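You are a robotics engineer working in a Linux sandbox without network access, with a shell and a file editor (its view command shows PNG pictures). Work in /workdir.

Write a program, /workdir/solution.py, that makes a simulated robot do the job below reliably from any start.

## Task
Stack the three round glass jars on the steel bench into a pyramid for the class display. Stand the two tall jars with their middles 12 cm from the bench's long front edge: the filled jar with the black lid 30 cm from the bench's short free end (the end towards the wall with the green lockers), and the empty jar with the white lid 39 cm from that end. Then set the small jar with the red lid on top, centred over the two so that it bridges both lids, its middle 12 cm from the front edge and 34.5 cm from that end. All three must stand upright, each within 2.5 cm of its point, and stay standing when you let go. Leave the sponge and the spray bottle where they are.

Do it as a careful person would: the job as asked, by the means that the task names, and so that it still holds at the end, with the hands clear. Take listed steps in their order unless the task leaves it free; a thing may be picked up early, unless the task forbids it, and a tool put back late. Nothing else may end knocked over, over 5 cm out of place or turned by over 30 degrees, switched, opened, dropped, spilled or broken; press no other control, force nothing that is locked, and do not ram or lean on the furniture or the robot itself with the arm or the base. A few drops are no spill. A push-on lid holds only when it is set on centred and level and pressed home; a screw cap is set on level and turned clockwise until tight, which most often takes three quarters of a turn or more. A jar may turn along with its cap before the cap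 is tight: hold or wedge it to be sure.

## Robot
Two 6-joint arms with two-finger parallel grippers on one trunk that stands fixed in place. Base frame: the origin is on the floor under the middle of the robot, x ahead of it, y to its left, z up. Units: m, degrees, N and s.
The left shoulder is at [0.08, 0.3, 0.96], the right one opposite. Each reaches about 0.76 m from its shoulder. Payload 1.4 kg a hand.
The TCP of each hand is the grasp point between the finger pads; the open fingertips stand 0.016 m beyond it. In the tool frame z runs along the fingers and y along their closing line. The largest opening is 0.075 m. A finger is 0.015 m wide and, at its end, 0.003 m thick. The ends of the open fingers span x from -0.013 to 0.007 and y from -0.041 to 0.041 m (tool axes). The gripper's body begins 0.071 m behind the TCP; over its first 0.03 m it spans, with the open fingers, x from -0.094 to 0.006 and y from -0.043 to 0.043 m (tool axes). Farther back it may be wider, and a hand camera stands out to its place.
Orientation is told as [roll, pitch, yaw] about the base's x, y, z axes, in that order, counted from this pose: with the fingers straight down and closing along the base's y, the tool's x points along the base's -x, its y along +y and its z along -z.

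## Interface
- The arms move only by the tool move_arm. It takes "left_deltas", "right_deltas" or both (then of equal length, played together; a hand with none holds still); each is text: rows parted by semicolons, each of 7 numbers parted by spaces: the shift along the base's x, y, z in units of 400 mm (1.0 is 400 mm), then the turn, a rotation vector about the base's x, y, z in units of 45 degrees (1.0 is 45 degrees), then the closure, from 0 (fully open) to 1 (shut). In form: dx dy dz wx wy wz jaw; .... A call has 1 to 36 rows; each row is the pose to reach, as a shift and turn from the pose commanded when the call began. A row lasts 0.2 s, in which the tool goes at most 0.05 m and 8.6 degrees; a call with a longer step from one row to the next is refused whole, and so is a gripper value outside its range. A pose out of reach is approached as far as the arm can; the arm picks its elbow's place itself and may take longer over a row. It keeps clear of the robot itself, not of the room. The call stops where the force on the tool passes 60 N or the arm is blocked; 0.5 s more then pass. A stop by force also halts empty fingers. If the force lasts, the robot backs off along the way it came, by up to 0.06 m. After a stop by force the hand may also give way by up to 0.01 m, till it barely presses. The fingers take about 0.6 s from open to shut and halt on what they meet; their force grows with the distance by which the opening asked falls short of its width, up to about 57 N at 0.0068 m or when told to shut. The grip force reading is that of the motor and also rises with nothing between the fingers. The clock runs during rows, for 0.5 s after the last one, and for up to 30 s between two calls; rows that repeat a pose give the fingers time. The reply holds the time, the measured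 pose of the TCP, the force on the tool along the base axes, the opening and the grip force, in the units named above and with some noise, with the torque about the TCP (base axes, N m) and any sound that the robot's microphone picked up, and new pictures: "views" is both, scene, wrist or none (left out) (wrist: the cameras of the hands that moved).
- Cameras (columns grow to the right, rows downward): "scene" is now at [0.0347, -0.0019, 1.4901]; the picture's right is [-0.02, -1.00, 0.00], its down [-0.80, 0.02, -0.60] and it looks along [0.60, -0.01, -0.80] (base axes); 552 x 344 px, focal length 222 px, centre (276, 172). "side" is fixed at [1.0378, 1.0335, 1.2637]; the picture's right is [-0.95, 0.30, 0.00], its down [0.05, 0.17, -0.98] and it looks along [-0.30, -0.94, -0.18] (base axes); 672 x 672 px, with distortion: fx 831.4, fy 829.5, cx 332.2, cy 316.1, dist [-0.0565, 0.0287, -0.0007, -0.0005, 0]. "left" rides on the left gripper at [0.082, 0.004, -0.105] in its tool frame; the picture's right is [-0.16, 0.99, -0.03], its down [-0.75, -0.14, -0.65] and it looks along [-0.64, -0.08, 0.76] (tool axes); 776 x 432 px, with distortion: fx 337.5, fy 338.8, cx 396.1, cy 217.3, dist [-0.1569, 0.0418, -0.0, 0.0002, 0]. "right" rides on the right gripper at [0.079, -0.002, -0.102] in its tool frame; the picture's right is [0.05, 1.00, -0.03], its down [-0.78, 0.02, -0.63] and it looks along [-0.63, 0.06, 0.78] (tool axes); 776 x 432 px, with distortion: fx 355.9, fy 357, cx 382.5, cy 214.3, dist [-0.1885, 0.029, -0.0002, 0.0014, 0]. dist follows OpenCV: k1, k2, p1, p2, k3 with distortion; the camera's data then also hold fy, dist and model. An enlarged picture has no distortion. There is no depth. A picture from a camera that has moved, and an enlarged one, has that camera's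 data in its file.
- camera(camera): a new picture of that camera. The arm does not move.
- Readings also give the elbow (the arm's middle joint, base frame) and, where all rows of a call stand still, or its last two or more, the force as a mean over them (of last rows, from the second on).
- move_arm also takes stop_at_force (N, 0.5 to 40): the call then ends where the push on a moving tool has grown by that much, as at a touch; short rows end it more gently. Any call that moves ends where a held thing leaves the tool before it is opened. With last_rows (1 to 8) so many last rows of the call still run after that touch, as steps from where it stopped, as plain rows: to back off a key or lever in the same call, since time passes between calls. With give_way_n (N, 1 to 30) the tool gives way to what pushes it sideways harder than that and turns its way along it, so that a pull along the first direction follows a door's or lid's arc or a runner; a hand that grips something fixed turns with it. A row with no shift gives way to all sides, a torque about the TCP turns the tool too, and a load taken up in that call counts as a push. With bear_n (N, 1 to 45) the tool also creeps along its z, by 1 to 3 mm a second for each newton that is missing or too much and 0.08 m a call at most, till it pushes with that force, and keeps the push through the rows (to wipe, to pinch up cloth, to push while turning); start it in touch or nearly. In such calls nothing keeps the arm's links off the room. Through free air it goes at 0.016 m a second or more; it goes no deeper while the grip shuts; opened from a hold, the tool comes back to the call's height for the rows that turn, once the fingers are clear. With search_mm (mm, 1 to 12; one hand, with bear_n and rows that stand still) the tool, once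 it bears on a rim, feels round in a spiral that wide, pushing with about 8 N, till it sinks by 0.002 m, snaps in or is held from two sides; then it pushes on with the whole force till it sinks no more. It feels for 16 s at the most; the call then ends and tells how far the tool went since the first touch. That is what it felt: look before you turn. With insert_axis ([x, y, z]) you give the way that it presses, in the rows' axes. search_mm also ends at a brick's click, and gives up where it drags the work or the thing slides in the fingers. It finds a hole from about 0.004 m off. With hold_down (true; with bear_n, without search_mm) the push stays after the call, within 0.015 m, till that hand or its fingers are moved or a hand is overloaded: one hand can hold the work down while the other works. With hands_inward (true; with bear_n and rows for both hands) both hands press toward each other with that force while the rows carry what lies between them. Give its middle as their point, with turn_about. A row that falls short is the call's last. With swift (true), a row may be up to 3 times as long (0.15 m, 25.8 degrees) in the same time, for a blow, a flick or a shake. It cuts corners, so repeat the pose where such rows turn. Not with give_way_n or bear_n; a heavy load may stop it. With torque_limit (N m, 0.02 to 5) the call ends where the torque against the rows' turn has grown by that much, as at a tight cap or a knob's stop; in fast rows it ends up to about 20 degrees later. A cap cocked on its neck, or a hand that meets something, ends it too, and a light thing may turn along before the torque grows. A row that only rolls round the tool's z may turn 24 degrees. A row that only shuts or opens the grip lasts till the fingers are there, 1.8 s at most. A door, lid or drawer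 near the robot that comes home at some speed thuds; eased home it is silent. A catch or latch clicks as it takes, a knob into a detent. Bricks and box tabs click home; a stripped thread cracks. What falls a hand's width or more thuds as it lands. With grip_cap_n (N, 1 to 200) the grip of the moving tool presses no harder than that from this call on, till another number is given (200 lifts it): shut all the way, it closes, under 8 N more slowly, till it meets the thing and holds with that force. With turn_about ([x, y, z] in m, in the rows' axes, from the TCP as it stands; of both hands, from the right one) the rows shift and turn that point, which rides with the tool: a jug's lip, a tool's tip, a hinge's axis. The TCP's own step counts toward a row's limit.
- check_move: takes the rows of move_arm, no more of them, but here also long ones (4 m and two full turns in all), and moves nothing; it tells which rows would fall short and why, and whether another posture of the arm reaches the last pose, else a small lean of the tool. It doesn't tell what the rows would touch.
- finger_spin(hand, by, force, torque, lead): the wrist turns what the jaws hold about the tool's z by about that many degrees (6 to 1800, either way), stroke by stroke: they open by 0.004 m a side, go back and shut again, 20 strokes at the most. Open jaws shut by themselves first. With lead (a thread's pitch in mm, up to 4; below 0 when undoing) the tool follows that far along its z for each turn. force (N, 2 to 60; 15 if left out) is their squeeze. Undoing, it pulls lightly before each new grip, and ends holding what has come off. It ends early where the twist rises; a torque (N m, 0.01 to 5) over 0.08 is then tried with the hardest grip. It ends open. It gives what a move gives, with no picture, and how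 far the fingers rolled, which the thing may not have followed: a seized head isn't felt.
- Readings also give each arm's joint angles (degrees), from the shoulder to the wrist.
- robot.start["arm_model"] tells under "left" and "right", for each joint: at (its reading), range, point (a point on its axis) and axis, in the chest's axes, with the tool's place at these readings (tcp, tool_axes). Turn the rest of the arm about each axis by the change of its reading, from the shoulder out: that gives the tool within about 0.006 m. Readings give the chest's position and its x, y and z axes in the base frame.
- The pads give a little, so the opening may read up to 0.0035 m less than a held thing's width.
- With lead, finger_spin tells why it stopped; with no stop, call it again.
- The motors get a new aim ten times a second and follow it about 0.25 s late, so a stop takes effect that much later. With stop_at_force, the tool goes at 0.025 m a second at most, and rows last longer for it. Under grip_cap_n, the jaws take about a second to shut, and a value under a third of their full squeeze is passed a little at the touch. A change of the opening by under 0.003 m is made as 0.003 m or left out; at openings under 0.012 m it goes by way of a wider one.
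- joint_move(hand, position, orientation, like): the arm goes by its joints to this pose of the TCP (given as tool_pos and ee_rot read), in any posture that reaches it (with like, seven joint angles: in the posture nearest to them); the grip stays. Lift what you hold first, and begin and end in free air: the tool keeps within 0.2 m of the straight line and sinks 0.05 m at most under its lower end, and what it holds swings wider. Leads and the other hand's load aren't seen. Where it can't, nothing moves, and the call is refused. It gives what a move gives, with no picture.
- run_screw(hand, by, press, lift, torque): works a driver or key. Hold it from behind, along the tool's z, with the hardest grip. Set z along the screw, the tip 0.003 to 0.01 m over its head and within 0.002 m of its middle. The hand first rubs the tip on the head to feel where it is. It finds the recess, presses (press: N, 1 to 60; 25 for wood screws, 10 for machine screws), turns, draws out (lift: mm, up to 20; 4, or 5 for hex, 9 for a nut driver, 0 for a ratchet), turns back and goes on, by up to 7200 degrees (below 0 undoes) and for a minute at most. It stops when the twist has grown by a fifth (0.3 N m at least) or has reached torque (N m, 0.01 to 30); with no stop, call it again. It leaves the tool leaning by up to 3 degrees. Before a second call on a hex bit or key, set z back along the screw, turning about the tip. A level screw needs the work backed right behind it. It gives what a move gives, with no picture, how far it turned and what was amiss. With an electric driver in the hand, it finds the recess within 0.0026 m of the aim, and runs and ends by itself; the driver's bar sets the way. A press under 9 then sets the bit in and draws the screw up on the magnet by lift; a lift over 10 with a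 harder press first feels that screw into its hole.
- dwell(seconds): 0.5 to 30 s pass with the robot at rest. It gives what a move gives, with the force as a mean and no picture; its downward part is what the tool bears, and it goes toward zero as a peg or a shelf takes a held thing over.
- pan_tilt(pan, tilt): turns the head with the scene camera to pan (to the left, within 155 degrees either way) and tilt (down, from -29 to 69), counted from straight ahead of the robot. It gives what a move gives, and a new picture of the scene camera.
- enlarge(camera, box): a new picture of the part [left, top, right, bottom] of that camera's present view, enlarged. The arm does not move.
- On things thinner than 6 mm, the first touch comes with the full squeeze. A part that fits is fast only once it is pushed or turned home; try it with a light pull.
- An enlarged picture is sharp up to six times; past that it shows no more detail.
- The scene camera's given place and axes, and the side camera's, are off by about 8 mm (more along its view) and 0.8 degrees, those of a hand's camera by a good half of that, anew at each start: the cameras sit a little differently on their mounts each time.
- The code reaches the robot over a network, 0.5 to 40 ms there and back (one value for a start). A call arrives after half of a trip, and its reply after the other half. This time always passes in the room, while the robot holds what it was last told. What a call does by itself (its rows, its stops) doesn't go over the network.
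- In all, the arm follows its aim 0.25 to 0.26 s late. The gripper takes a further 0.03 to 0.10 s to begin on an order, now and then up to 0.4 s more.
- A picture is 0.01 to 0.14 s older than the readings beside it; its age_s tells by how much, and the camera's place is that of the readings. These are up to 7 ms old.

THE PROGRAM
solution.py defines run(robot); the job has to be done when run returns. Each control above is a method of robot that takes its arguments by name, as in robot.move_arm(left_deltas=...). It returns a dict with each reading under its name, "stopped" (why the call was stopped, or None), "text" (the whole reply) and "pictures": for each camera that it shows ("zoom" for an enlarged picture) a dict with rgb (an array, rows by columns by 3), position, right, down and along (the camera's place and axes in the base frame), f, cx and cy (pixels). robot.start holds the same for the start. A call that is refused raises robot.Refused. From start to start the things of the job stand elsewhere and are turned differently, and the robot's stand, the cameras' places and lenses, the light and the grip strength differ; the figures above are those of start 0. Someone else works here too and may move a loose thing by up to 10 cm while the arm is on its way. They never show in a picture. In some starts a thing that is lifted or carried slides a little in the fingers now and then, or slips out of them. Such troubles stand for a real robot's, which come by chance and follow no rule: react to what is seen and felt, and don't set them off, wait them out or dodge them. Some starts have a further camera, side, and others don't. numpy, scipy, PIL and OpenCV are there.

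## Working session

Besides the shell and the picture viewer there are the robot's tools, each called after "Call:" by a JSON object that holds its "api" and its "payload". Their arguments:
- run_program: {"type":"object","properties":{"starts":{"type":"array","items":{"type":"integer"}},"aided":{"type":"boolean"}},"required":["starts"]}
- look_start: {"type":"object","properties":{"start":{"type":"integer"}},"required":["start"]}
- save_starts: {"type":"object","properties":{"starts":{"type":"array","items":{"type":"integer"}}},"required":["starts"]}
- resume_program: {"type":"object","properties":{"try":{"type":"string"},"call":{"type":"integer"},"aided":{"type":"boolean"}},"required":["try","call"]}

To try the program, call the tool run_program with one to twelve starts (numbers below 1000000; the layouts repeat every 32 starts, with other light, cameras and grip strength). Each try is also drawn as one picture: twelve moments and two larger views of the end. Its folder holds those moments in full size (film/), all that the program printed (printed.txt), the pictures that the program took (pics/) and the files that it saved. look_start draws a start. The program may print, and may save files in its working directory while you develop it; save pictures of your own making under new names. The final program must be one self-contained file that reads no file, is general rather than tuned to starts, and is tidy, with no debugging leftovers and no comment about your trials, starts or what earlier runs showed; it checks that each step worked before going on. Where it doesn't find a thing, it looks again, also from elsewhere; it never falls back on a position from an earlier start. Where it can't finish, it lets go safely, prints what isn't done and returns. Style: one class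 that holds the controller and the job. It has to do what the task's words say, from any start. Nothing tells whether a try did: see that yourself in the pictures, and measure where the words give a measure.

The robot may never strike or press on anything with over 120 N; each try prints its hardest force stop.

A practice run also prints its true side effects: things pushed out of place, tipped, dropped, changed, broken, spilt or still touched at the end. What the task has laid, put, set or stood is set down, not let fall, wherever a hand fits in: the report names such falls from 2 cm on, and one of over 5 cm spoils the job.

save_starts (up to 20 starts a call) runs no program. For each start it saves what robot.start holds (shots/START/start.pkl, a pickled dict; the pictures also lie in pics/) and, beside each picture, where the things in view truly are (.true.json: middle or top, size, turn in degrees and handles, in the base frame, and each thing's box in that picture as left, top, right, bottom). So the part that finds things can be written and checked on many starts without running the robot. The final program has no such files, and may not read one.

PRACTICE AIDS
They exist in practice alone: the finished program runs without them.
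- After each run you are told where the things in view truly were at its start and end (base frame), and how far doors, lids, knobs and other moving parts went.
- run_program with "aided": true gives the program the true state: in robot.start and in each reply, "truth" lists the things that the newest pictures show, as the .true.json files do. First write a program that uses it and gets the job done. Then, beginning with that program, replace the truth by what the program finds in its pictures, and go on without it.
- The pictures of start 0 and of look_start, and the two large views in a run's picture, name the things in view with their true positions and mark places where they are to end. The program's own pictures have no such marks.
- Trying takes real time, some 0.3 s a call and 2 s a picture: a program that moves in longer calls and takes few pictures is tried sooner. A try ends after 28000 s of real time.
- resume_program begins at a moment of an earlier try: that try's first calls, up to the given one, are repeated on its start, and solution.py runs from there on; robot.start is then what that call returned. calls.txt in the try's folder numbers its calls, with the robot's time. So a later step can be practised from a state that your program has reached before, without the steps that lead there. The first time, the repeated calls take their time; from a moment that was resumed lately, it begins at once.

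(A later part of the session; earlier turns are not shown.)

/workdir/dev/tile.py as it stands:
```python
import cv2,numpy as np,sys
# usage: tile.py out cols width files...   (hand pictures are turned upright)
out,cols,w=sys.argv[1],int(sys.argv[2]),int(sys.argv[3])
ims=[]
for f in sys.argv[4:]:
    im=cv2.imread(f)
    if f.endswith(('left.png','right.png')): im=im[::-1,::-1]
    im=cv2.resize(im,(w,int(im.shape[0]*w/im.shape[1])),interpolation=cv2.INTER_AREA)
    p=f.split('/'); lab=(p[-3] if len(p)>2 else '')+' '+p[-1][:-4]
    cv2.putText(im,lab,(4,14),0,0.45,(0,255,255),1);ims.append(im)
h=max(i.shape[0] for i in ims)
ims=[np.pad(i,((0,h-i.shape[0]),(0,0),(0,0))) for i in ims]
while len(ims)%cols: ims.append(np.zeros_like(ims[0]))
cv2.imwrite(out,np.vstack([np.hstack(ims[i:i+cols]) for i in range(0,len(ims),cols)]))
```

Call:
{"api": "run_program", "payload": {"starts": [1,2,3,5,8,11], "aided": true}}

```text
start 1: the program ran to its end; ended at 59 s after 33 calls; force stops 0; side effects: none; picture: runs/007_start1/film.png
truly, at the start (base frame, m): specimen jar middle [0.646, -0.114, 0.952], turned -102.0 degrees; fluid worktop top [0.729, 0.077, 0.896], turned -92.0 degrees; screw-top jar middle [0.658, 0.09, 0.951], turned -92.0 degrees; specimen jar middle [0.536, 0.145, 0.932], turned -112.0 degrees; sponge middle [0.467, -0.237, 0.912]; glycerol bottle middle [0.525, -0.273, 0.609], turned -57.0 degrees; fluid cupboard left door middle [0.433, 0.318, 0.484], turned to 0.0 degrees (shut 0.0, open 100.0); wetting fluid bottle middle [0.604, 0.254, 0.609], turned -152.0 degrees; phenoxy mix bottle middle [0.531, -0.097, 0.609], turned -54.0 degrees; lid middle [0.658, 0.09, 1.002], turned -92.0 degrees; fluid cupboard right door middle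 [0.358, -0.139, 0.484], turned to 13.9 degrees (shut 0.0, open 100.0); wetting fluid bottle middle [0.611, 0.416, 0.609], turned -78.0 degrees
truly, at the end (base frame, m): specimen jar middle [0.646, -0.114, 0.952], turned -102.0 degrees; fluid worktop top [0.729, 0.077, 0.896], turned -92.0 degrees; screw-top jar middle [0.658, 0.09, 0.951], turned -92.0 degrees; specimen jar middle [0.536, 0.145, 0.932], turned -112.0 degrees; sponge middle [0.467, -0.237, 0.912]; fluid pump outlet valve middle [0.609, 0.607, 1.12], turned to -0.0 degrees (shut 0.0, open 90.0)
truly, parts that move: fluid cupboard left door turns from 0 (shut) to 100 (open) degrees: 0 at the start, 0 to 0 on the way, 0 at the end; fluid cupboard right door turns from 0 (shut) to 100 (open) degrees: 13.9 at the start, 13.9 to 13.9 on the way, 13.9 at the end; fluid pump outlet valve turns from 0 (shut) to 90 (open) degrees: -0 at the start, -0 to -0 on the way, -0 at the end; second disinfectant bottle trigger turns from 0 (shut) to 20 (open) degrees: -0 at the start, -0 to -0 on the way, -0 at the end

start 2: the program ran to its end; ended at 58 s after 33 calls; force stops 0; side effects: none; picture: runs/007_start2/film.png
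truly, at the start (base frame, m): specimen jar middle [0.631, -0.118, 0.927], turned 100.0 degrees; fluid worktop top [0.7, 0.111, 0.872], turned -86.0 degrees; screw-top jar middle [0.63, 0.116, 0.926], turned -86.0 degrees; specimen jar middle [0.482, 0.146, 0.907], turned -162.0 degrees; sponge middle [0.499, -0.177, 0.889]; lid middle [0.63, 0.116, 0.976], turned -86.0 degrees; fluid cupboard left door middle [0.384, 0.313, 0.468], turned to 0.0 degrees (shut 0.0, open 100.0); fluid pump outlet valve middle [0.524, 0.615, 1.092], turned to -0.0 degrees (shut 0.0, open 90.0)
truly, at the end (base frame, m): specimen jar middle [0.631, -0.118, 0.927], turned 100.0 degrees; fluid worktop top [0.7, 0.111, 0.872], turned -86.0 degrees; screw-top jar middle [0.63, 0.116, 0.926], turned -86.0 degrees; specimen jar middle [0.482, 0.146, 0.907], turned -162.0 degrees; fluid pump outlet valve middle [0.524, 0.615, 1.092], turned to -0.0 degrees (shut 0.0, open 90.0); sponge middle [0.499, -0.177, 0.889]
truly, parts that move: fluid cupboard left door turns from 0 (shut) to 100 (open) degrees: 0 at the start, 0 to 0 on the way, 0 at the end; fluid pump outlet valve turns from 0 (shut) to 90 (open) degrees: -0 at the start, -0 to -0 on the way, -0 at the end; second disinfectant bottle trigger turns from 0 (shut) to 20 (open) degrees: -0 at the start, -0 to -0 on the way, -0 at the end; fluid pump switch turns from -24 (shut) to 24 (open) degrees: -24 at the start, -24 to -24 on the way, -24 at the end

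start 3: the program ran to its end; ended at 58 s after 33 calls; force stops 0; side effects: none; picture: runs/007_start3/film.png
truly, at the start (base frame, m): specimen jar middle [0.66, -0.139, 0.943], turned 99.0 degrees; fluid worktop top [0.72, 0.022, 0.888], turned -92.0 degrees; screw-top jar middle [0.651, 0.035, 0.942], turned -92.0 degrees; specimen jar middle [0.511, 0.127, 0.923], turned 69.0 degrees; sponge middle [0.534, -0.298, 0.904]; fluid cupboard left door middle [0.427, 0.256, 0.483], turned to 0.0 degrees (shut 0.0, open 100.0); fluid cupboard right door middle [0.412, -0.191, 0.483], turned to 0.0 degrees (shut 0.0, open 100.0); fluid pump outlet valve middle [0.597, 0.542, 1.108], turned to -0.0 degrees (shut 0.0, open 90.0); lid middle [0.651, 0.035, 0.992], turned -92.0 degrees; disinfectant bottle middle [0.743, -0.342, 1.023], turned -138.0 degrees
truly, at the end (base frame, m): specimen jar middle [0.66, -0.139, 0.943], turned 99.0 degrees; fluid worktop top [0.72, 0.022, 0.888], turned -92.0 degrees; screw-top jar middle [0.651, 0.035, 0.942], turned -92.0 degrees; specimen jar middle [0.568, 0.067, 0.923], turned 70.0 degrees; fluid pump outlet valve middle [0.597, 0.542, 1.108], turned to -0.0 degrees (shut 0.0, open 90.0); sponge middle [0.534, -0.298, 0.904]; fluid pump switch middle [0.53, 0.699, 0.963], turned to -24.0 degrees (shut -24.0, open 24.0)
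truly, parts that move: fluid cupboard left door turns from 0 (shut) to 100 (open) degrees: 0 at the start, 0 to 0 on the way, 0 at the end; fluid cupboard right door turns from 0 (shut) to 100 (open) degrees: 0 at the start, 0 to 0 on the way, 0 at the end; fluid pump outlet valve turns from 0 (shut) to 90 (open) degrees: -0 at the start, -0 to -0 on the way, -0 at the end; fluid pump switch turns from -24 (shut) to 24 (open) degrees: -24 at the start, -24 to -24 on the way, -24 at the end; second disinfectant bottle trigger turns from 0 (shut) to 20 (open) degrees: -0 at the start, -0 to -0 on the way, -0 at the end

start 5: the program ran to its end; ended at 57 s after 33 calls; force stops 0; side effects: none; picture: runs/007_start5/film.png
truly, at the start (base frame, m): specimen jar middle [0.63, -0.087, 0.941], turned -83.0 degrees; fluid worktop top [0.672, 0.069, 0.886], turned -83.0 degrees; screw-top jar middle [0.617, 0.091, 0.94], turned 87.0 degrees; specimen jar middle [0.496, 0.139, 0.921], turned -151.0 degrees; sponge middle [0.551, -0.262, 0.902]; fluid pump outlet valve middle [0.47, 0.563, 1.106], turned to -0.0 degrees (shut 0.0, open 90.0); fluid pump switch middle [0.38, 0.708, 0.961], turned to -24.0 degrees (shut -24.0, open 24.0); fluid pump pressure dial middle [0.367, 0.818, 0.971], turned to 0.0 degrees (shut 0.0, open 240.0); fluid cupboard right door middle [0.341, -0.203, 0.481], turned to 15.6 degrees (shut 0.0, open 100.0); glycerol bottle middle [0.602, -0.25, 0.604], turned -90.0 degrees; disinfectant bottle middle [0.726, -0.24, 1.021], turned -69.0 degrees; phenoxy mix bottle middle [0.571, -0.118, 0.604], turned -110.0 degrees
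truly, at the end (base frame, m): specimen jar middle [0.63, -0.087, 0.941], turned -83.0 degrees; fluid worktop top [0.672, 0.069, 0.886], turned -83.0 degrees; screw-top jar middle [0.617, 0.091, 0.94], turned 87.0 degrees; specimen jar middle [0.496, 0.139, 0.921], turned -151.0 degrees; fluid pump outlet valve middle [0.47, 0.563, 1.106], turned to -0.0 degrees (shut 0.0, open 90.0); fluid pump switch middle [0.38, 0.708, 0.961], turned to -24.0 degrees (shut -24.0, open 24.0); sponge middle [0.551, -0.262, 0.902]; fluid pump pressure dial middle [0.367, 0.818, 0.971], turned to 0.0 degrees (shut 0.0, open 240.0)
truly, parts that move: fluid pump outlet valve turns from 0 (shut) to 90 (open) degrees: -0 at the start, -0 to -0 on the way, -0 at the end; fluid pump switch turns from -24 (shut) to 24 (open) degrees: -24 at the start, -24 to -24 on the way, -24 at the end; fluid pump pressure dial turns from 0 (shut) to 240 (open) degrees: 0 at the start, 0 to 0 on the way, 0 at the end; fluid cupboard right door turns from 0 (shut) to 100 (open) degrees: 15.6 at the start, 15.6 to 15.6 on the way, 15.6 at the end; second disinfectant bottle trigger turns from 0 (shut) to 20 (open) degrees: -0 at the start, -0 to -0 on the way, -0 at the end

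start 8: the program ran to its end; ended at 60 s after 33 calls; force stops 0; side effects: none; picture: runs/007_start8/film.png
truly, at the start (base frame, m): specimen jar middle [0.675, -0.222, 0.943], turned -81.0 degrees; fluid worktop top [0.734, -0.071, 0.888], turned -92.0 degrees; screw-top jar middle [0.665, -0.059, 0.942], turned -92.0 degrees; specimen jar middle [0.529, 0.033, 0.923], turned -52.0 degrees; sponge middle [0.52, -0.371, 0.904]; glycerol bottle middle [0.549, -0.357, 0.606], turned -44.0 degrees; fluid pump switch middle [0.543, 0.606, 0.963], turned to -24.0 degrees (shut -24.0, open 24.0); fluid pump outlet valve middle [0.611, 0.448, 1.108], turned to -0.0 degrees (shut 0.0, open 90.0); fluid cupboard right door middle [0.388, -0.286, 0.483], turned to 9.9 degrees (shut 0.0, open 100.0); phenoxy mix bottle middle [0.605, -0.223, 0.606], turned -72.0 degrees; fluid cupboard left door middle [0.44, 0.162, 0.483], turned to 0.0 degrees (shut 0.0, open 100.0); lid middle [0.665, -0.059, 0.992], turned -92.0 degrees
truly, at the end (base frame, m): specimen jar middle [0.758, -0.207, 0.943], turned -82.0 degrees; fluid worktop top [0.734, -0.071, 0.888], turned -92.0 degrees; screw-top jar middle [0.665, -0.059, 0.942], turned -92.0 degrees; specimen jar middle [0.529, 0.033, 0.923], turned -52.0 degrees; sponge middle [0.52, -0.371, 0.904]; fluid pump outlet valve middle [0.611, 0.448, 1.108], turned to -0.0 degrees (shut 0.0, open 90.0); fluid pump switch middle [0.543, 0.606, 0.963], turned to -24.0 degrees (shut -24.0, open 24.0)
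truly, parts that move: fluid pump switch turns from -24 (shut) to 24 (open) degrees: -24 at the start, -24 to -24 on the way, -24 at the end; fluid pump outlet valve turns from 0 (shut) to 90 (open) degrees: -0 at the start, -0 to -0 on the way, -0 at the end; fluid cupboard right door turns from 0 (shut) to 100 (open) degrees: 9.9 at the start, 9.9 to 9.9 on the way, 9.9 at the end; fluid cupboard left door turns from 0 (shut) to 100 (open) degrees: 0 at the start, 0 to 0 on the way, 0 at the end; second disinfectant bottle trigger turns from 0 (shut) to 20 (open) degrees: -0 at the start, -0 to -0 on the way, -0 at the end

start 11: the program ran to its end; ended at 46 s after 27 calls; force stops 0; side effects: none; picture: runs/007_start11/film.png
truly, at the start (base frame, m): specimen jar middle [0.591, -0.149, 0.957], turned -140.0 degrees; fluid worktop top [0.747, -0.096, 0.901], turned -140.0 degrees; screw-top jar middle [0.715, -0.013, 0.956], turned 48.0 degrees; specimen jar middle [0.687, 0.103, 0.937], turned 131.0 degrees; sponge middle [0.361, -0.156, 0.918]; disinfectant bottle middle [0.567, -0.361, 1.039], turned -120.0 degrees; second disinfectant bottle trigger middle [0.585, -0.329, 1.131], turned to -0.0 degrees (shut 0.0, open 20.0)
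truly, at the end (base frame, m): specimen jar middle [0.527, -0.168, 0.957], turned -140.0 degrees; fluid worktop top [0.747, -0.096, 0.901], turned -140.0 degrees; screw-top jar middle [0.715, -0.013, 0.956], turned 48.0 degrees; specimen jar middle [0.687, 0.103, 0.937], turned 131.0 degrees; sponge middle [0.361, -0.156, 0.918]; disinfectant bottle middle [0.567, -0.361, 1.039], turned -120.0 degrees; second disinfectant bottle trigger middle [0.585, -0.329, 1.131], turned to -0.0 degrees (shut 0.0, open 20.0)
truly, parts that move: second disinfectant bottle trigger turns from 0 (shut) to 20 (open) degrees: -0 at the start, -0 to -0 on the way, -0 at the end
```

```bash
cd /workdir; cat > dev/acc.py <<'E'
import pickle,numpy as np,glob,sys
np.set_printoptions(precision=1,suppress=True,linewidth=200)
for f in sorted(glob.glob('runs/007_*/log.pkl'))[:2]:
    T,L=pickle.load(open(f,'rb'))
    print(f,' '.join(str(((np.array(d[d['aim'][0]+'_tool_pos'])-d['aim'][1])*1000))+('L' if t[0]=='l' else '') for t,d in L if 'aim' in d))
E
python3 dev/acc.py; ls runs/007_start1/pics | grep png | tr '\n' ' '; du -sh runs; df -h . | tail -1
python3 dev/tile.py dev/a.png 4 480 runs/007_start{1,2,3,5,8}/pics/{017_left,019_left,025_right,031_left}.png 2>&1 | tail -1
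```

```text
runs/007_start1/log.pkl [-0.3 -0.5 -1.1] [-2.6 -1.8  6. ] [2.4 1.4 2.2] [ 0.8 -1.2  3.5] [-0.2  1.1 -2. ] [ 0.9 -0.1  1.7]L [3.5 1.4 1.7]L [0.8 0.7 1.4]L [ 2.4 -2.5  4.6] [1.1 0.6 4.4] [1.  0.8 2.2] [0.2 0.2 1.5]L [ 1.2 -0.6  1.5]L [ 0.2  0.5 -0.3]L [ 0.7 -0.9  2.3] [-1.5 -0.9  1.9] [-0.4 -1.1 -0.6] [-1.1  2.7 -2.9]L [-0.3 -0.8 -1.7]L [0.2 0.  1.9]L [-0.1  1.8 -1.8] [-0.1 -0.7  4. ] [ 1.5  0.4 -0.1] [ 0.5 -2.  -0.3]L [0.6 0.4 0.2]L [ 0.9 -0.9  1.5]L [ 1.1 -1.1  3.2] [2.  0.7 3. ]
runs/007_start11/log.pkl [-2.1  0.5 -0.4] [-0.6 -0.9  6.3] [-0.9  1.3  3. ] [-0.7  1.   3.6] [ 1.3 -0.6 -3.8] [1.8 0.4 3.7]L [-1.1  1.8  0.4]L [1.4 1.6 2.2]L [2.2 0.6 6.5] [ 3.5 -1.4  1.6] [2.8 0.4 4. ] [ 0.7  0.3 -6.7]L [ 0.  -0.5 -5.2]L [ 2.9 -0.5 -2.9]L [-1.1  2.5 -4.8] [ 0.1 -1.  -4.6] [-1.5 -3.6  0.2] [1.1 0.7 1.3]L [-1.4 -2.3 -2. ]L [-2.1  0.3 -1.8]L [ 2.4 -0.5  2.8] [-1.9 -2.7  7.4]
000_left.png 000_right.png 000_scene.png 000_side.png 006_scene.png 007_zoom.png 008_zoom.png 009_zoom.png 010_zoom.png 012_right.png 014_right.png 015_right.png 020_left.png 022_left.png 023_left.png 028_right.png 030_right.png 031_right.png 036_left.png 037_left.png 039_left.png 271M	runs
/dev/vda        252G  1.8G   80G   3% /
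TypeError: 'NoneType' object is not subscriptable
```

Call:
{"api": "run_program", "payload": {"starts": [0,4,6,7,9,10,12,13,14,15,16,17], "aided": true}}

```text
start 0: the program ran to its end; ended at 45 s after 27 calls; force stops 0; side effects: none; picture: runs/008_start0/film.png
truly, at the start (base frame, m): specimen jar middle [0.689, -0.098, 0.921], turned -91.0 degrees; fluid worktop top [0.751, 0.048, 0.867], turned -91.0 degrees; screw-top jar middle [0.719, 0.106, 0.92], turned 85.0 degrees; specimen jar middle [0.552, 0.202, 0.901], turned 90.0 degrees; sponge middle [0.516, -0.232, 0.883]; lid middle [0.719, 0.106, 0.969], turned 85.0 degrees; fluid pump outlet valve middle [0.625, 0.557, 1.083], turned to -0.0 degrees (shut 0.0, open 90.0); fluid cupboard left door middle [0.46, 0.275, 0.469], turned to 0.0 degrees (shut 0.0, open 100.0); fluid cupboard right door middle [0.451, -0.165, 0.469], turned to 0.0 degrees (shut 0.0, open 100.0)
truly, at the end (base frame, m): specimen jar middle [0.689, -0.098, 0.921], turned -91.0 degrees; fluid worktop top [0.751, 0.048, 0.867], turned -91.0 degrees; screw-top jar middle [0.719, 0.106, 0.92], turned 85.0 degrees; specimen jar middle [0.552, 0.202, 0.901], turned 90.0 degrees; fluid pump outlet valve middle [0.625, 0.557, 1.083], turned to -0.0 degrees (shut 0.0, open 90.0); sponge middle [0.516, -0.232, 0.883]
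truly, parts that move: fluid pump outlet valve turns from 0 (shut) to 90 (open) degrees: -0 at the start, -0 to -0 on the way, -0 at the end; fluid cupboard left door turns from 0 (shut) to 100 (open) degrees: 0 at the start, 0 to 0 on the way, 0 at the end; fluid cupboard right door turns from 0 (shut) to 100 (open) degrees: 0 at the start, 0 to 0 on the way, 0 at the end; second disinfectant bottle trigger turns from 0 (shut) to 20 (open) degrees: -0 at the start, -0 to -0 on the way, -0 at the end

start 4: the program ran to its end; ended at 45 s after 27 calls; force stops 0; side effects: none; picture: runs/008_start4/film.png
truly, at the start (base frame, m): specimen jar middle [0.654, -0.054, 0.933], turned 176.0 degrees; fluid worktop top [0.747, 0.042, 0.878], turned -94.0 degrees; screw-top jar middle [0.696, 0.108, 0.932], turned -84.0 degrees; specimen jar middle [0.573, 0.164, 0.913], turned 122.0 degrees; sponge middle [0.543, -0.25, 0.894]; lid middle [0.696, 0.108, 0.982], turned -84.0 degrees; fluid cupboard left door middle [0.463, 0.288, 0.473], turned to 0.0 degrees (shut 0.0, open 100.0); fluid pump outlet valve middle [0.646, 0.566, 1.098], turned to -0.0 degrees (shut 0.0, open 90.0)
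truly, at the end (base frame, m): specimen jar middle [0.654, -0.054, 0.933], turned 176.0 degrees; fluid worktop top [0.747, 0.042, 0.878], turned -94.0 degrees; screw-top jar middle [0.696, 0.108, 0.932], turned -84.0 degrees; specimen jar middle [0.573, 0.164, 0.913], turned 122.0 degrees; sponge middle [0.543, -0.25, 0.894]; fluid pump outlet valve middle [0.646, 0.566, 1.098], turned to -0.0 degrees (shut 0.0, open 90.0)
truly, parts that move: fluid cupboard left door turns from 0 (shut) to 100 (open) degrees: 0 at the start, 0 to 0 on the way, 0 at the end; fluid pump outlet valve turns from 0 (shut) to 90 (open) degrees: -0 at the start, -0 to -0 on the way, -0 at the end; second disinfectant bottle trigger turns from 0 (shut) to 20 (open) degrees: -0 at the start, -0 to -0 on the way, -0 at the end

start 6: the program ran to its end; ended at 43 s after 27 calls; force stops 0; side effects: none; picture: runs/008_start6/film.png
truly, at the start (base frame, m): specimen jar middle [0.683, -0.15, 0.954], turned 178.0 degrees; fluid worktop top [0.722, 0.121, 0.898], turned -87.0 degrees; screw-top jar middle [0.65, 0.127, 0.953], turned -87.0 degrees; specimen jar middle [0.53, 0.182, 0.933], turned 61.0 degrees; sponge middle [0.542, -0.201, 0.914]; lid middle [0.65, 0.127, 1.003], turned -87.0 degrees; fluid cupboard left door middle [0.403, 0.331, 0.486], turned to 0.0 degrees (shut 0.0, open 100.0)
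truly, at the end (base frame, m): specimen jar middle [0.683, -0.15, 0.954], turned 178.0 degrees; fluid worktop top [0.722, 0.121, 0.898], turned -87.0 degrees; screw-top jar middle [0.65, 0.127, 0.953], turned -87.0 degrees; specimen jar middle [0.53, 0.182, 0.933], turned 61.0 degrees; fluid pump outlet valve middle [0.551, 0.636, 1.121], turned to -0.0 degrees (shut 0.0, open 90.0); sponge middle [0.542, -0.201, 0.914]
truly, parts that move: fluid cupboard left door turns from 0 (shut) to 100 (open) degrees: 0 at the start, 0 to 0 on the way, 0 at the end; fluid pump outlet valve turns from 0 (shut) to 90 (open) degrees: -0 at the start, -0 to -0 on the way, -0 at the end; second disinfectant bottle trigger turns from 0 (shut) to 20 (open) degrees: -0 at the start, -0 to -0 on the way, -0 at the end

start 7: the program ran to its end; ended at 44 s after 27 calls; force stops 0; side effects: none; picture: runs/008_start7/film.png
truly, at the start (base frame, m): specimen jar middle [0.634, -0.002, 0.941], turned 84.0 degrees; fluid worktop top [0.703, 0.13, 0.886], turned -87.0 degrees; screw-top jar middle [0.652, 0.158, 0.94], turned -178.0 degrees; specimen jar middle [0.519, 0.251, 0.921], turned 164.0 degrees; sponge middle [0.576, -0.187, 0.902]; lid middle [0.652, 0.158, 0.99], turned -178.0 degrees; fluid cupboard left door middle [0.392, 0.339, 0.481], turned to 0.0 degrees (shut 0.0, open 100.0)
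truly, at the end (base frame, m): specimen jar middle [0.59, 0.068, 0.941], turned 85.0 degrees; fluid worktop top [0.703, 0.13, 0.886], turned -87.0 degrees; screw-top jar middle [0.652, 0.158, 0.94], turned -178.0 degrees; specimen jar middle [0.519, 0.251, 0.921], turned 164.0 degrees; fluid pump outlet valve middle [0.538, 0.638, 1.106], turned to -0.0 degrees (shut 0.0, open 90.0)
truly, parts that move: fluid cupboard left door turns from 0 (shut) to 100 (open) degrees: 0 at the start, 0 to 0 on the way, 0 at the end; fluid pump outlet valve turns from 0 (shut) to 90 (open) degrees: -0 at the start, -0 to -0 on the way, -0 at the end; second disinfectant bottle trigger turns from 0 (shut) to 20 (open) degrees: -0 at the start, -0 to -0 on the way, -0 at the end

start 9: the program ran to its end; ended at 44 s after 27 calls; force stops 0; side effects: none; picture: runs/008_start9/film.png
truly, at the start (base frame, m): specimen jar middle [0.686, 0.007, 0.932], turned 100.0 degrees; fluid worktop top [0.76, 0.149, 0.878], turned -84.0 degrees; screw-top jar middle [0.657, 0.147, 0.931], turned 89.0 degrees; specimen jar middle [0.533, 0.224, 0.912], turned 51.0 degrees; sponge middle [0.582, -0.208, 0.894]; lid middle [0.657, 0.147, 0.981], turned 89.0 degrees; fluid cupboard left door middle [0.391, 0.336, 0.473], turned to 11.5 degrees (shut 0.0, open 100.0); wetting fluid bottle middle [0.602, 0.294, 0.595], turned -117.0 degrees; wetting fluid bottle middle [0.537, 0.495, 0.595], turned -17.0 degrees
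truly, at the end (base frame, m): specimen jar middle [0.686, 0.007, 0.932], turned 100.0 degrees; fluid worktop top [0.76, 0.149, 0.878], turned -84.0 degrees; screw-top jar middle [0.657, 0.147, 0.931], turned 89.0 degrees; specimen jar middle [0.533, 0.224, 0.912], turned 51.0 degrees; fluid pump outlet valve middle [0.563, 0.646, 1.097], turned to -0.0 degrees (shut 0.0, open 90.0)
truly, parts that move: fluid cupboard left door turns from 0 (shut) to 100 (open) degrees: 11.5 at the start, 11.5 to 11.5 on the way, 11.5 at the end; fluid pump outlet valve turns from 0 (shut) to 90 (open) degrees: -0 at the start, -0 to -0 on the way, -0 at the end; second disinfectant bottle trigger turns from 0 (shut) to 20 (open) degrees: -0 at the start, -0 to -0 on the way, -0 at the end

start 10: the program ran to its end; ended at 30 s after 21 calls; force stops 0; side effects: none; picture: runs/008_start10/film.png
truly, at the start (base frame, m): specimen jar middle [0.722, 0.095, 0.959], turned 9.0 degrees; fluid worktop top [0.769, 0.167, 0.903], turned -85.0 degrees; screw-top jar middle [0.7, 0.208, 0.958], turned -1.0 degrees; specimen jar middle [0.541, 0.284, 0.939], turned 101.0 degrees; sponge middle [0.535, -0.147, 0.92]; fluid cupboard left door middle [0.444, 0.367, 0.492], turned to 0.0 degrees (shut 0.0, open 100.0); lid middle [0.7, 0.208, 1.009], turned -1.0 degrees
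truly, at the end (base frame, m): specimen jar middle [0.722, 0.095, 0.959], turned 9.0 degrees; fluid worktop top [0.769, 0.167, 0.903], turned -85.0 degrees; screw-top jar middle [0.7, 0.208, 0.958], turned -1.0 degrees; specimen jar middle [0.541, 0.284, 0.939], turned 101.0 degrees; fluid pump outlet valve middle [0.581, 0.676, 1.127], turned to -0.0 degrees (shut 0.0, open 90.0)
truly, parts that move: fluid cupboard left door turns from 0 (shut) to 100 (open) degrees: 0 at the start, 0 to 0 on the way, 0 at the end; fluid pump outlet valve turns from 0 (shut) to 90 (open) degrees: -0 at the start, -0 to -0 on the way, -0 at the end; second disinfectant bottle trigger turns from 0 (shut) to 20 (open) degrees: -0 at the start, -0 to -0 on the way, -0 at the end

start 12: the program ran to its end; ended at 43 s after 27 calls; force stops 0; side effects: none; picture: runs/008_start12/film.png
truly, at the start (base frame, m): specimen jar middle [0.659, -0.085, 0.932], turned 92.0 degrees; fluid worktop top [0.713, 0.16, 0.877], turned -85.0 degrees; screw-top jar middle [0.656, 0.18, 0.931], turned -85.0 degrees; specimen jar middle [0.515, 0.25, 0.912], turned -163.0 degrees; sponge middle [0.537, -0.19, 0.894]; lid middle [0.656, 0.18, 0.981], turned -85.0 degrees; fluid cupboard left door middle [0.394, 0.358, 0.472], turned to 0.0 degrees (shut 0.0, open 100.0)
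truly, at the end (base frame, m): specimen jar middle [0.659, -0.085, 0.932], turned 92.0 degrees; fluid worktop top [0.713, 0.16, 0.877], turned -85.0 degrees; screw-top jar middle [0.656, 0.18, 0.931], turned -85.0 degrees; specimen jar middle [0.515, 0.25, 0.912], turned -163.0 degrees; fluid pump outlet valve middle [0.53, 0.662, 1.097], turned to -0.0 degrees (shut 0.0, open 90.0)
truly, parts that move: fluid cupboard left door turns from 0 (shut) to 100 (open) degrees: 0 at the start, 0 to 0 on the way, 0 at the end; fluid pump outlet valve turns from 0 (shut) to 90 (open) degrees: -0 at the start, -0 to -0 on the way, -0 at the end; second disinfectant bottle trigger turns from 0 (shut) to 20 (open) degrees: -0 at the start, -0 to -0 on the way, -0 at the end

start 13: the program ran to its end; ended at 61 s after 33 calls; force stops 0; side effects: none; picture: runs/008_start13/film.png
truly, at the start (base frame, m): specimen jar middle [0.702, -0.159, 0.93], turned 87.0 degrees; fluid worktop top [0.736, -0.021, 0.875], turned -87.0 degrees; screw-top jar middle [0.707, 0.004, 0.929], turned -86.0 degrees; specimen jar middle [0.546, 0.074, 0.91], turned -46.0 degrees; sponge middle [0.603, -0.325, 0.891]; fluid pump outlet valve middle [0.57, 0.486, 1.095], turned to -0.0 degrees (shut 0.0, open 90.0); fluid cupboard right door middle [0.448, -0.26, 0.47], turned to 0.0 degrees (shut 0.0, open 100.0); fluid cupboard left door middle [0.424, 0.187, 0.47], turned to 0.0 degrees (shut 0.0, open 100.0)
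truly, at the end (base frame, m): specimen jar middle [0.702, -0.159, 0.93], turned 87.0 degrees; fluid worktop top [0.736, -0.021, 0.875], turned -87.0 degrees; screw-top jar middle [0.707, 0.004, 0.929], turned -86.0 degrees; specimen jar middle [0.546, 0.074, 0.91], turned -46.0 degrees; fluid pump outlet valve middle [0.57, 0.486, 1.095], turned to -0.0 degrees (shut 0.0, open 90.0); fluid pump switch middle [0.489, 0.637, 0.949], turned to -24.0 degrees (shut -24.0, open 24.0); sponge middle [0.603, -0.325, 0.891]
truly, parts that move: fluid pump outlet valve turns from 0 (shut) to 90 (open) degrees: -0 at the start, -0 to -0 on the way, -0 at the end; fluid cupboard right door turns from 0 (shut) to 100 (open) degrees: 0 at the start, 0 to 0 on the way, 0 at the end; fluid cupboard left door turns from 0 (shut) to 100 (open) degrees: 0 at the start, 0 to 0 on the way, 0 at the end; fluid pump switch turns from -24 (shut) to 24 (open) degrees: -24 at the start, -24 to -24 on the way, -24 at the end; second disinfectant bottle trigger turns from 0 (shut) to 20 (open) degrees: -0 at the start, -0 to -0 on the way, -0 at the end

start 14: the program ran to its end; ended at 60 s after 33 calls; force stops 0; side effects: none; picture: runs/008_start14/film.png
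truly, at the start (base frame, m): specimen jar middle [0.695, -0.093, 0.928], turned -88.0 degrees; fluid worktop top [0.749, 0.059, 0.873], turned -88.0 degrees; screw-top jar middle [0.656, 0.062, 0.927], turned 9.0 degrees; specimen jar middle [0.54, 0.108, 0.908], turned -67.0 degrees; sponge middle [0.618, -0.212, 0.889]; glycerol bottle middle [0.624, -0.31, 0.591], turned -93.0 degrees; disinfectant bottle middle [0.762, -0.207, 1.008], turned -61.0 degrees; wetting fluid bottle middle [0.559, 0.207, 0.591], turned -102.0 degrees; phenoxy mix bottle middle [0.612, -0.121, 0.591], turned -51.0 degrees; wetting fluid bottle middle [0.575, 0.386, 0.591], turned -107.0 degrees; second disinfectant bottle trigger middle [0.744, -0.175, 1.098], turned to -0.0 degrees (shut 0.0, open 20.0); fluid cupboard right door middle [0.429, -0.179, 0.468], turned to 7.3 degrees (shut 0.0, open 100.0); lid middle [0.656, 0.062, 0.977], turned 9.0 degrees; table tag middle [0.439, 0.668, 0.683], turned -87.0 degrees; fluid pump outlet valve middle [0.589, 0.568, 1.093], turned to -0.0 degrees (shut 0.0, open 90.0); fluid cupboard left door middle [0.439, 0.271, 0.468], turned to 0.0 degrees (shut 0.0, open 100.0)
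truly, at the end (base frame, m): specimen jar middle [0.695, -0.093, 0.928], turned -88.0 degrees; fluid worktop top [0.749, 0.059, 0.873], turned -88.0 degrees; screw-top jar middle [0.656, 0.062, 0.927], turned 9.0 degrees; specimen jar middle [0.54, 0.108, 0.908], turned -67.0 degrees; fluid pump outlet valve middle [0.589, 0.568, 1.093], turned to -0.0 degrees (shut 0.0, open 90.0); fluid pump switch middle [0.51, 0.72, 0.947], turned to -24.0 degrees (shut -24.0, open 24.0)
truly, parts that move: second disinfectant bottle trigger turns from 0 (shut) to 20 (open) degrees: -0 at the start, -0 to -0 on the way, -0 at the end; fluid cupboard right door turns from 0 (shut) to 100 (open) degrees: 7.3 at the start, 7.3 to 7.3 on the way, 7.3 at the end; fluid pump outlet valve turns from 0 (shut) to 90 (open) degrees: -0 at the start, -0 to -0 on the way, -0 at the end; fluid cupboard left door turns from 0 (shut) to 100 (open) degrees: 0 at the start, 0 to 0 on the way, 0 at the end; fluid pump switch turns from -24 (shut) to 24 (open) degrees: -24 at the start, -24 to -24 on the way, -24 at the end

start 15: the program ran to its end; ended at 46 s after 27 calls; force stops 0; side effects: none; picture: runs/008_start15/film.png
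truly, at the start (base frame, m): specimen jar middle [0.684, -0.003, 0.925], turned -165.0 degrees; fluid worktop top [0.761, 0.139, 0.871], turned -86.0 degrees; screw-top jar middle [0.692, 0.144, 0.924], turned -86.0 degrees; specimen jar middle [0.593, 0.172, 0.905], turned 95.0 degrees; sponge middle [0.557, -0.18, 0.887]; lid middle [0.692, 0.144, 0.973], turned -86.0 degrees; wetting fluid bottle middle [0.577, 0.315, 0.594], turned -88.0 degrees; phenoxy mix bottle middle [0.604, 0.148, 0.594], turned -131.0 degrees; wetting fluid bottle middle [0.603, 0.468, 0.594], turned -125.0 degrees; fluid cupboard left door middle [0.377, 0.344, 0.473], turned to 19.7 degrees (shut 0.0, open 100.0); fluid pump outlet valve middle [0.591, 0.635, 1.087], turned to -0.0 degrees (shut 0.0, open 90.0); disinfectant bottle middle [0.825, -0.203, 1.003], turned -94.0 degrees; phenoxy mix bottle middle [0.641, -0.082, 0.594], turned -105.0 degrees
truly, at the end (base frame, m): specimen jar middle [0.684, -0.003, 0.925], turned -165.0 degrees; fluid worktop top [0.761, 0.139, 0.871], turned -86.0 degrees; screw-top jar middle [0.692, 0.144, 0.924], turned -86.0 degrees; specimen jar middle [0.593, 0.172, 0.905], turned 95.0 degrees; fluid pump outlet valve middle [0.591, 0.635, 1.087], turned to -0.0 degrees (shut 0.0, open 90.0)
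truly, parts that move: fluid cupboard left door turns from 0 (shut) to 100 (open) degrees: 19.7 at the start, 19.7 to 19.7 on the way, 19.7 at the end; fluid pump outlet valve turns from 0 (shut) to 90 (open) degrees: -0 at the start, -0 to -0 on the way, -0 at the end; second disinfectant bottle trigger turns from 0 (shut) to 20 (open) degrees: -0 at the start, -0 to -0 on the way, -0 at the end

start 16: the program ran to its end; ended at 58 s after 33 calls; force stops 0; side effects: none; picture: runs/008_start16/film.png
truly, at the start (base frame, m): specimen jar middle [0.611, -0.249, 0.937], turned 98.0 degrees; fluid worktop top [0.712, 0.0, 0.882], turned -91.0 degrees; screw-top jar middle [0.642, 0.011, 0.936], turned -91.0 degrees; specimen jar middle [0.52, 0.059, 0.917], turned 119.0 degrees; sponge middle [0.442, -0.304, 0.899]; fluid pump outlet valve middle [0.585, 0.518, 1.102], turned to -0.0 degrees (shut 0.0, open 90.0); fluid cupboard right door middle [0.405, -0.217, 0.478], turned to 0.0 degrees (shut 0.0, open 100.0); fluid cupboard left door middle [0.416, 0.231, 0.478], turned to 0.0 degrees (shut 0.0, open 100.0); fluid pump switch middle [0.516, 0.675, 0.957], turned to -24.0 degrees (shut -24.0, open 24.0)
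truly, at the end (base frame, m): specimen jar middle [0.611, -0.249, 0.937], turned 98.0 degrees; fluid worktop top [0.712, 0.0, 0.882], turned -91.0 degrees; screw-top jar middle [0.642, 0.011, 0.936], turned -91.0 degrees; specimen jar middle [0.52, 0.059, 0.917], turned 119.0 degrees; sponge middle [0.442, -0.304, 0.899]; fluid pump outlet valve middle [0.585, 0.518, 1.102], turned to -0.0 degrees (shut 0.0, open 90.0); fluid pump switch middle [0.516, 0.675, 0.957], turned to -24.0 degrees (shut -24.0, open 24.0)
truly, parts that move: fluid pump outlet valve turns from 0 (shut) to 90 (open) degrees: -0 at the start, -0 to -0 on the way, -0 at the end; fluid cupboard right door turns from 0 (shut) to 100 (open) degrees: 0 at the start, 0 to 0 on the way, 0 at the end; fluid cupboard left door turns from 0 (shut) to 100 (open) degrees: 0 at the start, 0 to 0 on the way, 0 at the end; fluid pump switch turns from -24 (shut) to 24 (open) degrees: -24 at the start, -24 to -24 on the way, -24 at the end; second disinfectant bottle trigger turns from 0 (shut) to 20 (open) degrees: -0 at the start, -0 to -0 on the way, -0 at the end

start 17: the program ran to its end; ended at 61 s after 33 calls; force stops 0; side effects: none; picture: runs/008_start17/film.png
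truly, at the start (base frame, m): specimen jar middle [0.661, -0.031, 0.929], turned 176.0 degrees; fluid worktop top [0.721, 0.084, 0.874], turned -94.0 degrees; screw-top jar middle [0.673, 0.085, 0.928], turned 179.0 degrees; specimen jar middle [0.569, 0.177, 0.909], turned -42.0 degrees; sponge middle [0.472, -0.23, 0.89]; lid middle [0.673, 0.085, 0.978], turned 179.0 degrees; fluid cupboard left door middle [0.434, 0.326, 0.469], turned to 0.0 degrees (shut 0.0, open 100.0); disinfectant bottle middle [0.741, -0.245, 1.009], turned -145.0 degrees
truly, at the end (base frame, m): specimen jar middle [0.661, -0.031, 0.929], turned 176.0 degrees; fluid worktop top [0.721, 0.084, 0.874], turned -94.0 degrees; screw-top jar middle [0.673, 0.085, 0.928], turned 179.0 degrees; specimen jar middle [0.532, 0.135, 0.909], turned -44.0 degrees; sponge middle [0.472, -0.23, 0.89]; fluid pump outlet valve middle [0.613, 0.607, 1.094], turned to -0.0 degrees (shut 0.0, open 90.0)
truly, parts that move: fluid cupboard left door turns from 0 (shut) to 100 (open) degrees: 0 at the start, 0 to 0 on the way, 0 at the end; fluid pump outlet valve turns from 0 (shut) to 90 (open) degrees: -0 at the start, -0 to -0 on the way, -0 at the end; second disinfectant bottle trigger turns from 0 (shut) to 20 (open) degrees: -0 at the start, -0 to -0 on the way, -0 at the end
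```

```bash
cd /workdir; cat > dev/data.py <<'E'
import pickle,glob,cv2,numpy as np
def runs(pat='runs/00[78]_*'):
    for f in sorted(glob.glob(pat+'/log.pkl'),key=lambda f:int(f.split('start')[1].split('/')[0])):
        yield (int(f.split('start')[1].split('/')[0]),*pickle.load(open(f,'rb')))
def tile(ims,cols,out='dev/a.png',w=None):
    if w: ims=[cv2.resize(i,(w,int(i.shape[0]*w/i.shape[1])),interpolation=cv2.INTER_AREA) for i in ims]
    h=max(i.shape[0] for i in ims);W=max(i.shape[1] for i in ims)
    ims=[np.pad(i,((0,h-i.shape[0]),(0,W-i.shape[1]),(0,0))) for i in ims]
    while len(ims)%cols: ims.append(np.zeros_like(ims[0]))
    cv2.imwrite(out,np.vstack([np.hstack(ims[i:i+cols]) for i in range(0,len(ims),cols)])[:,:,::-1])
def lab(im,t,s=.5):
    im=np.ascontiguousarray(im);cv2.putText(im,str(t),(3,int(30*s)),0,s,(255,255,0),1);return im
E
python3 - <<'E'
import sys;sys.path.insert(0,'dev')
from data import *
ims=[]
for s,T,L in runs():
    W=[d for t,d in L if t=='look white']
    for d in W[2::3]:
        h=d['aim'][0];ims.append(lab(d['pictures'][h]['rgb'][::-1,::-1][172:,228:548],f'{s} {h}'))
tile(ims,7,w=240)
E
```

```text
(no output)
```

View /workdir/dev/a.png

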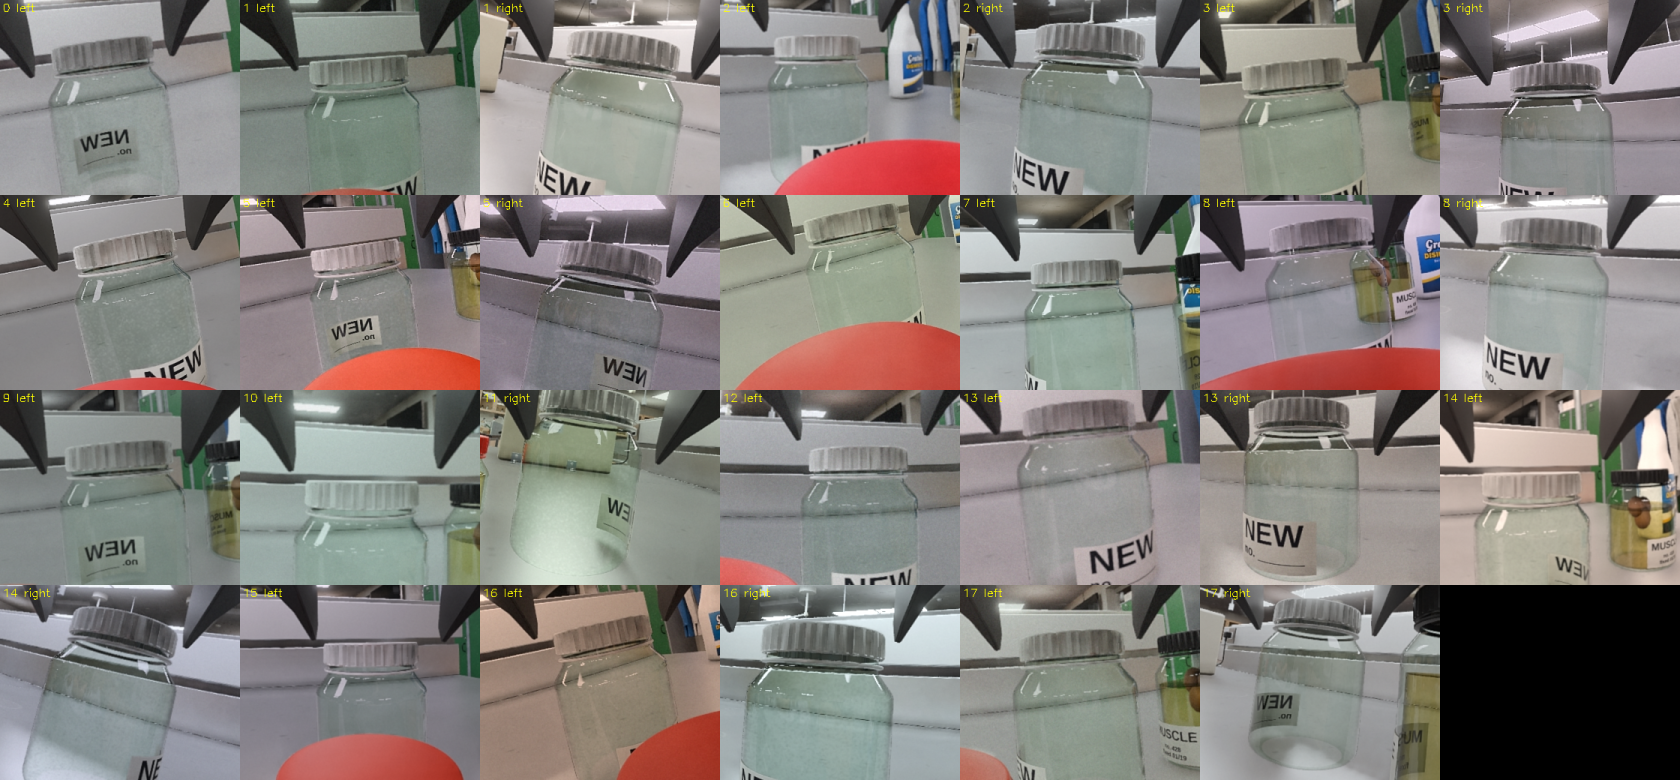

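```bash
cd /workdir; cat > dev/prof.py <<'E'
import sys;sys.path.insert(0,'dev')
from data import *
from scipy.optimize import minimize
from scipy.ndimage import map_coordinates
def proj(c,P):
    q=P-c['position'];z=q@c['along'];x=q@c['right']/z;y=q@c['down']/z
    if 'dist' in c:
        r=x*x+y*y;k=1+c['dist'][0]*r+c['dist'][1]*r*r;x=x*k;y=y*k
    return np.stack([c['cx']+c['f']*x,c['cy']+c.get('fy',c['f'])*y],-1)-.5
ims=[];res={}
for s,T,L in runs():
    sc=T['fluid worktop']['size'][0]/.9
    for n in('black','white','red'):
        d=[d for t,d in L if t=='zoom '+n][0];c=d['pictures']['zoom']
        t=[t for t in [x for _,x in L if _=='scene'][0]['truth'] if t.get('size')==T[n]['size']][0]
        P=np.array([*t['centre'][:2],t['foot_top_z'][1]+(.0035 if n=='white' else 0)])
        g=np.arange(-.075,.075,.0005);X=P+np.stack([*np.meshgrid(g,g,indexing='ij'),np.zeros((300,300))],-1)
        uv=proj(c,X).astype('f4');o=cv2.GaussianBlur(cv2.remap(c['rgb'],uv,None,1).astype('f4'),(0,0),1)
        e=np.sqrt((cv2.Sobel(o,-1,1,0)**2+cv2.Sobel(o,-1,0,1)**2).sum(-1));best=(0,)
        for r in np.arange(56,78,.25):
            k=np.exp(-(np.hypot(*np.mgrid[-80:81,-80:81])-r)**2).astype('f4');m=cv2.matchTemplate(e,k/k.sum(),cv2.TM_CCORR)
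            if m.max()>best[0]: best=(m.max(),r/2/sc,(np.array(np.unravel_index(m.argmax(),m.shape))-70)/2)
        res.setdefault(n,[]).append([best[1],*best[2]])
        if s in(8,16):
            d=[d for t,d in L if t=='look '+n][-1];c=d['pictures'][d['aim'][0]];P[:2]=T[n]['centre'][:2]
            v=np.cross(P-c['position'],[0,0,1]);v/=np.linalg.norm(v)
            a,b=np.meshgrid(np.arange(-.065,.065,.00025),np.arange(.02,-.12,-.00025))
            im=cv2.remap(c['rgb'],proj(c,P+a[...,None]*v+b[...,None]*[0,0,1]).astype('f4'),None,2);im[::40,::4]=(0,255,255);im[::4,::40]=(0,255,255)
            if s==16: ims.append(im)
for n,v in res.items(): v=np.array(v);print(n,v.mean(0).round(2),v.std(0).round(2),np.abs(v).max(0))
print(np.std(np.array(res['black'])[:,0]/np.array(res['white'])[:,0]))
tile(ims,3)
E
python3 dev/prof.py
```

```text
black [33.33 -0.25 -3.86] [ 1.44 13.3   8.95] [35.5 26.5 28.5]
white [35.46 -3.08 -2.36] [ 0.84 14.87  9.66] [37.375 35.    28.5  ]
red [30.16 -2.25 -1.81] [ 0.62 12.21  9.07] [31.5 28.  25.5]
0.0261532787273544
```

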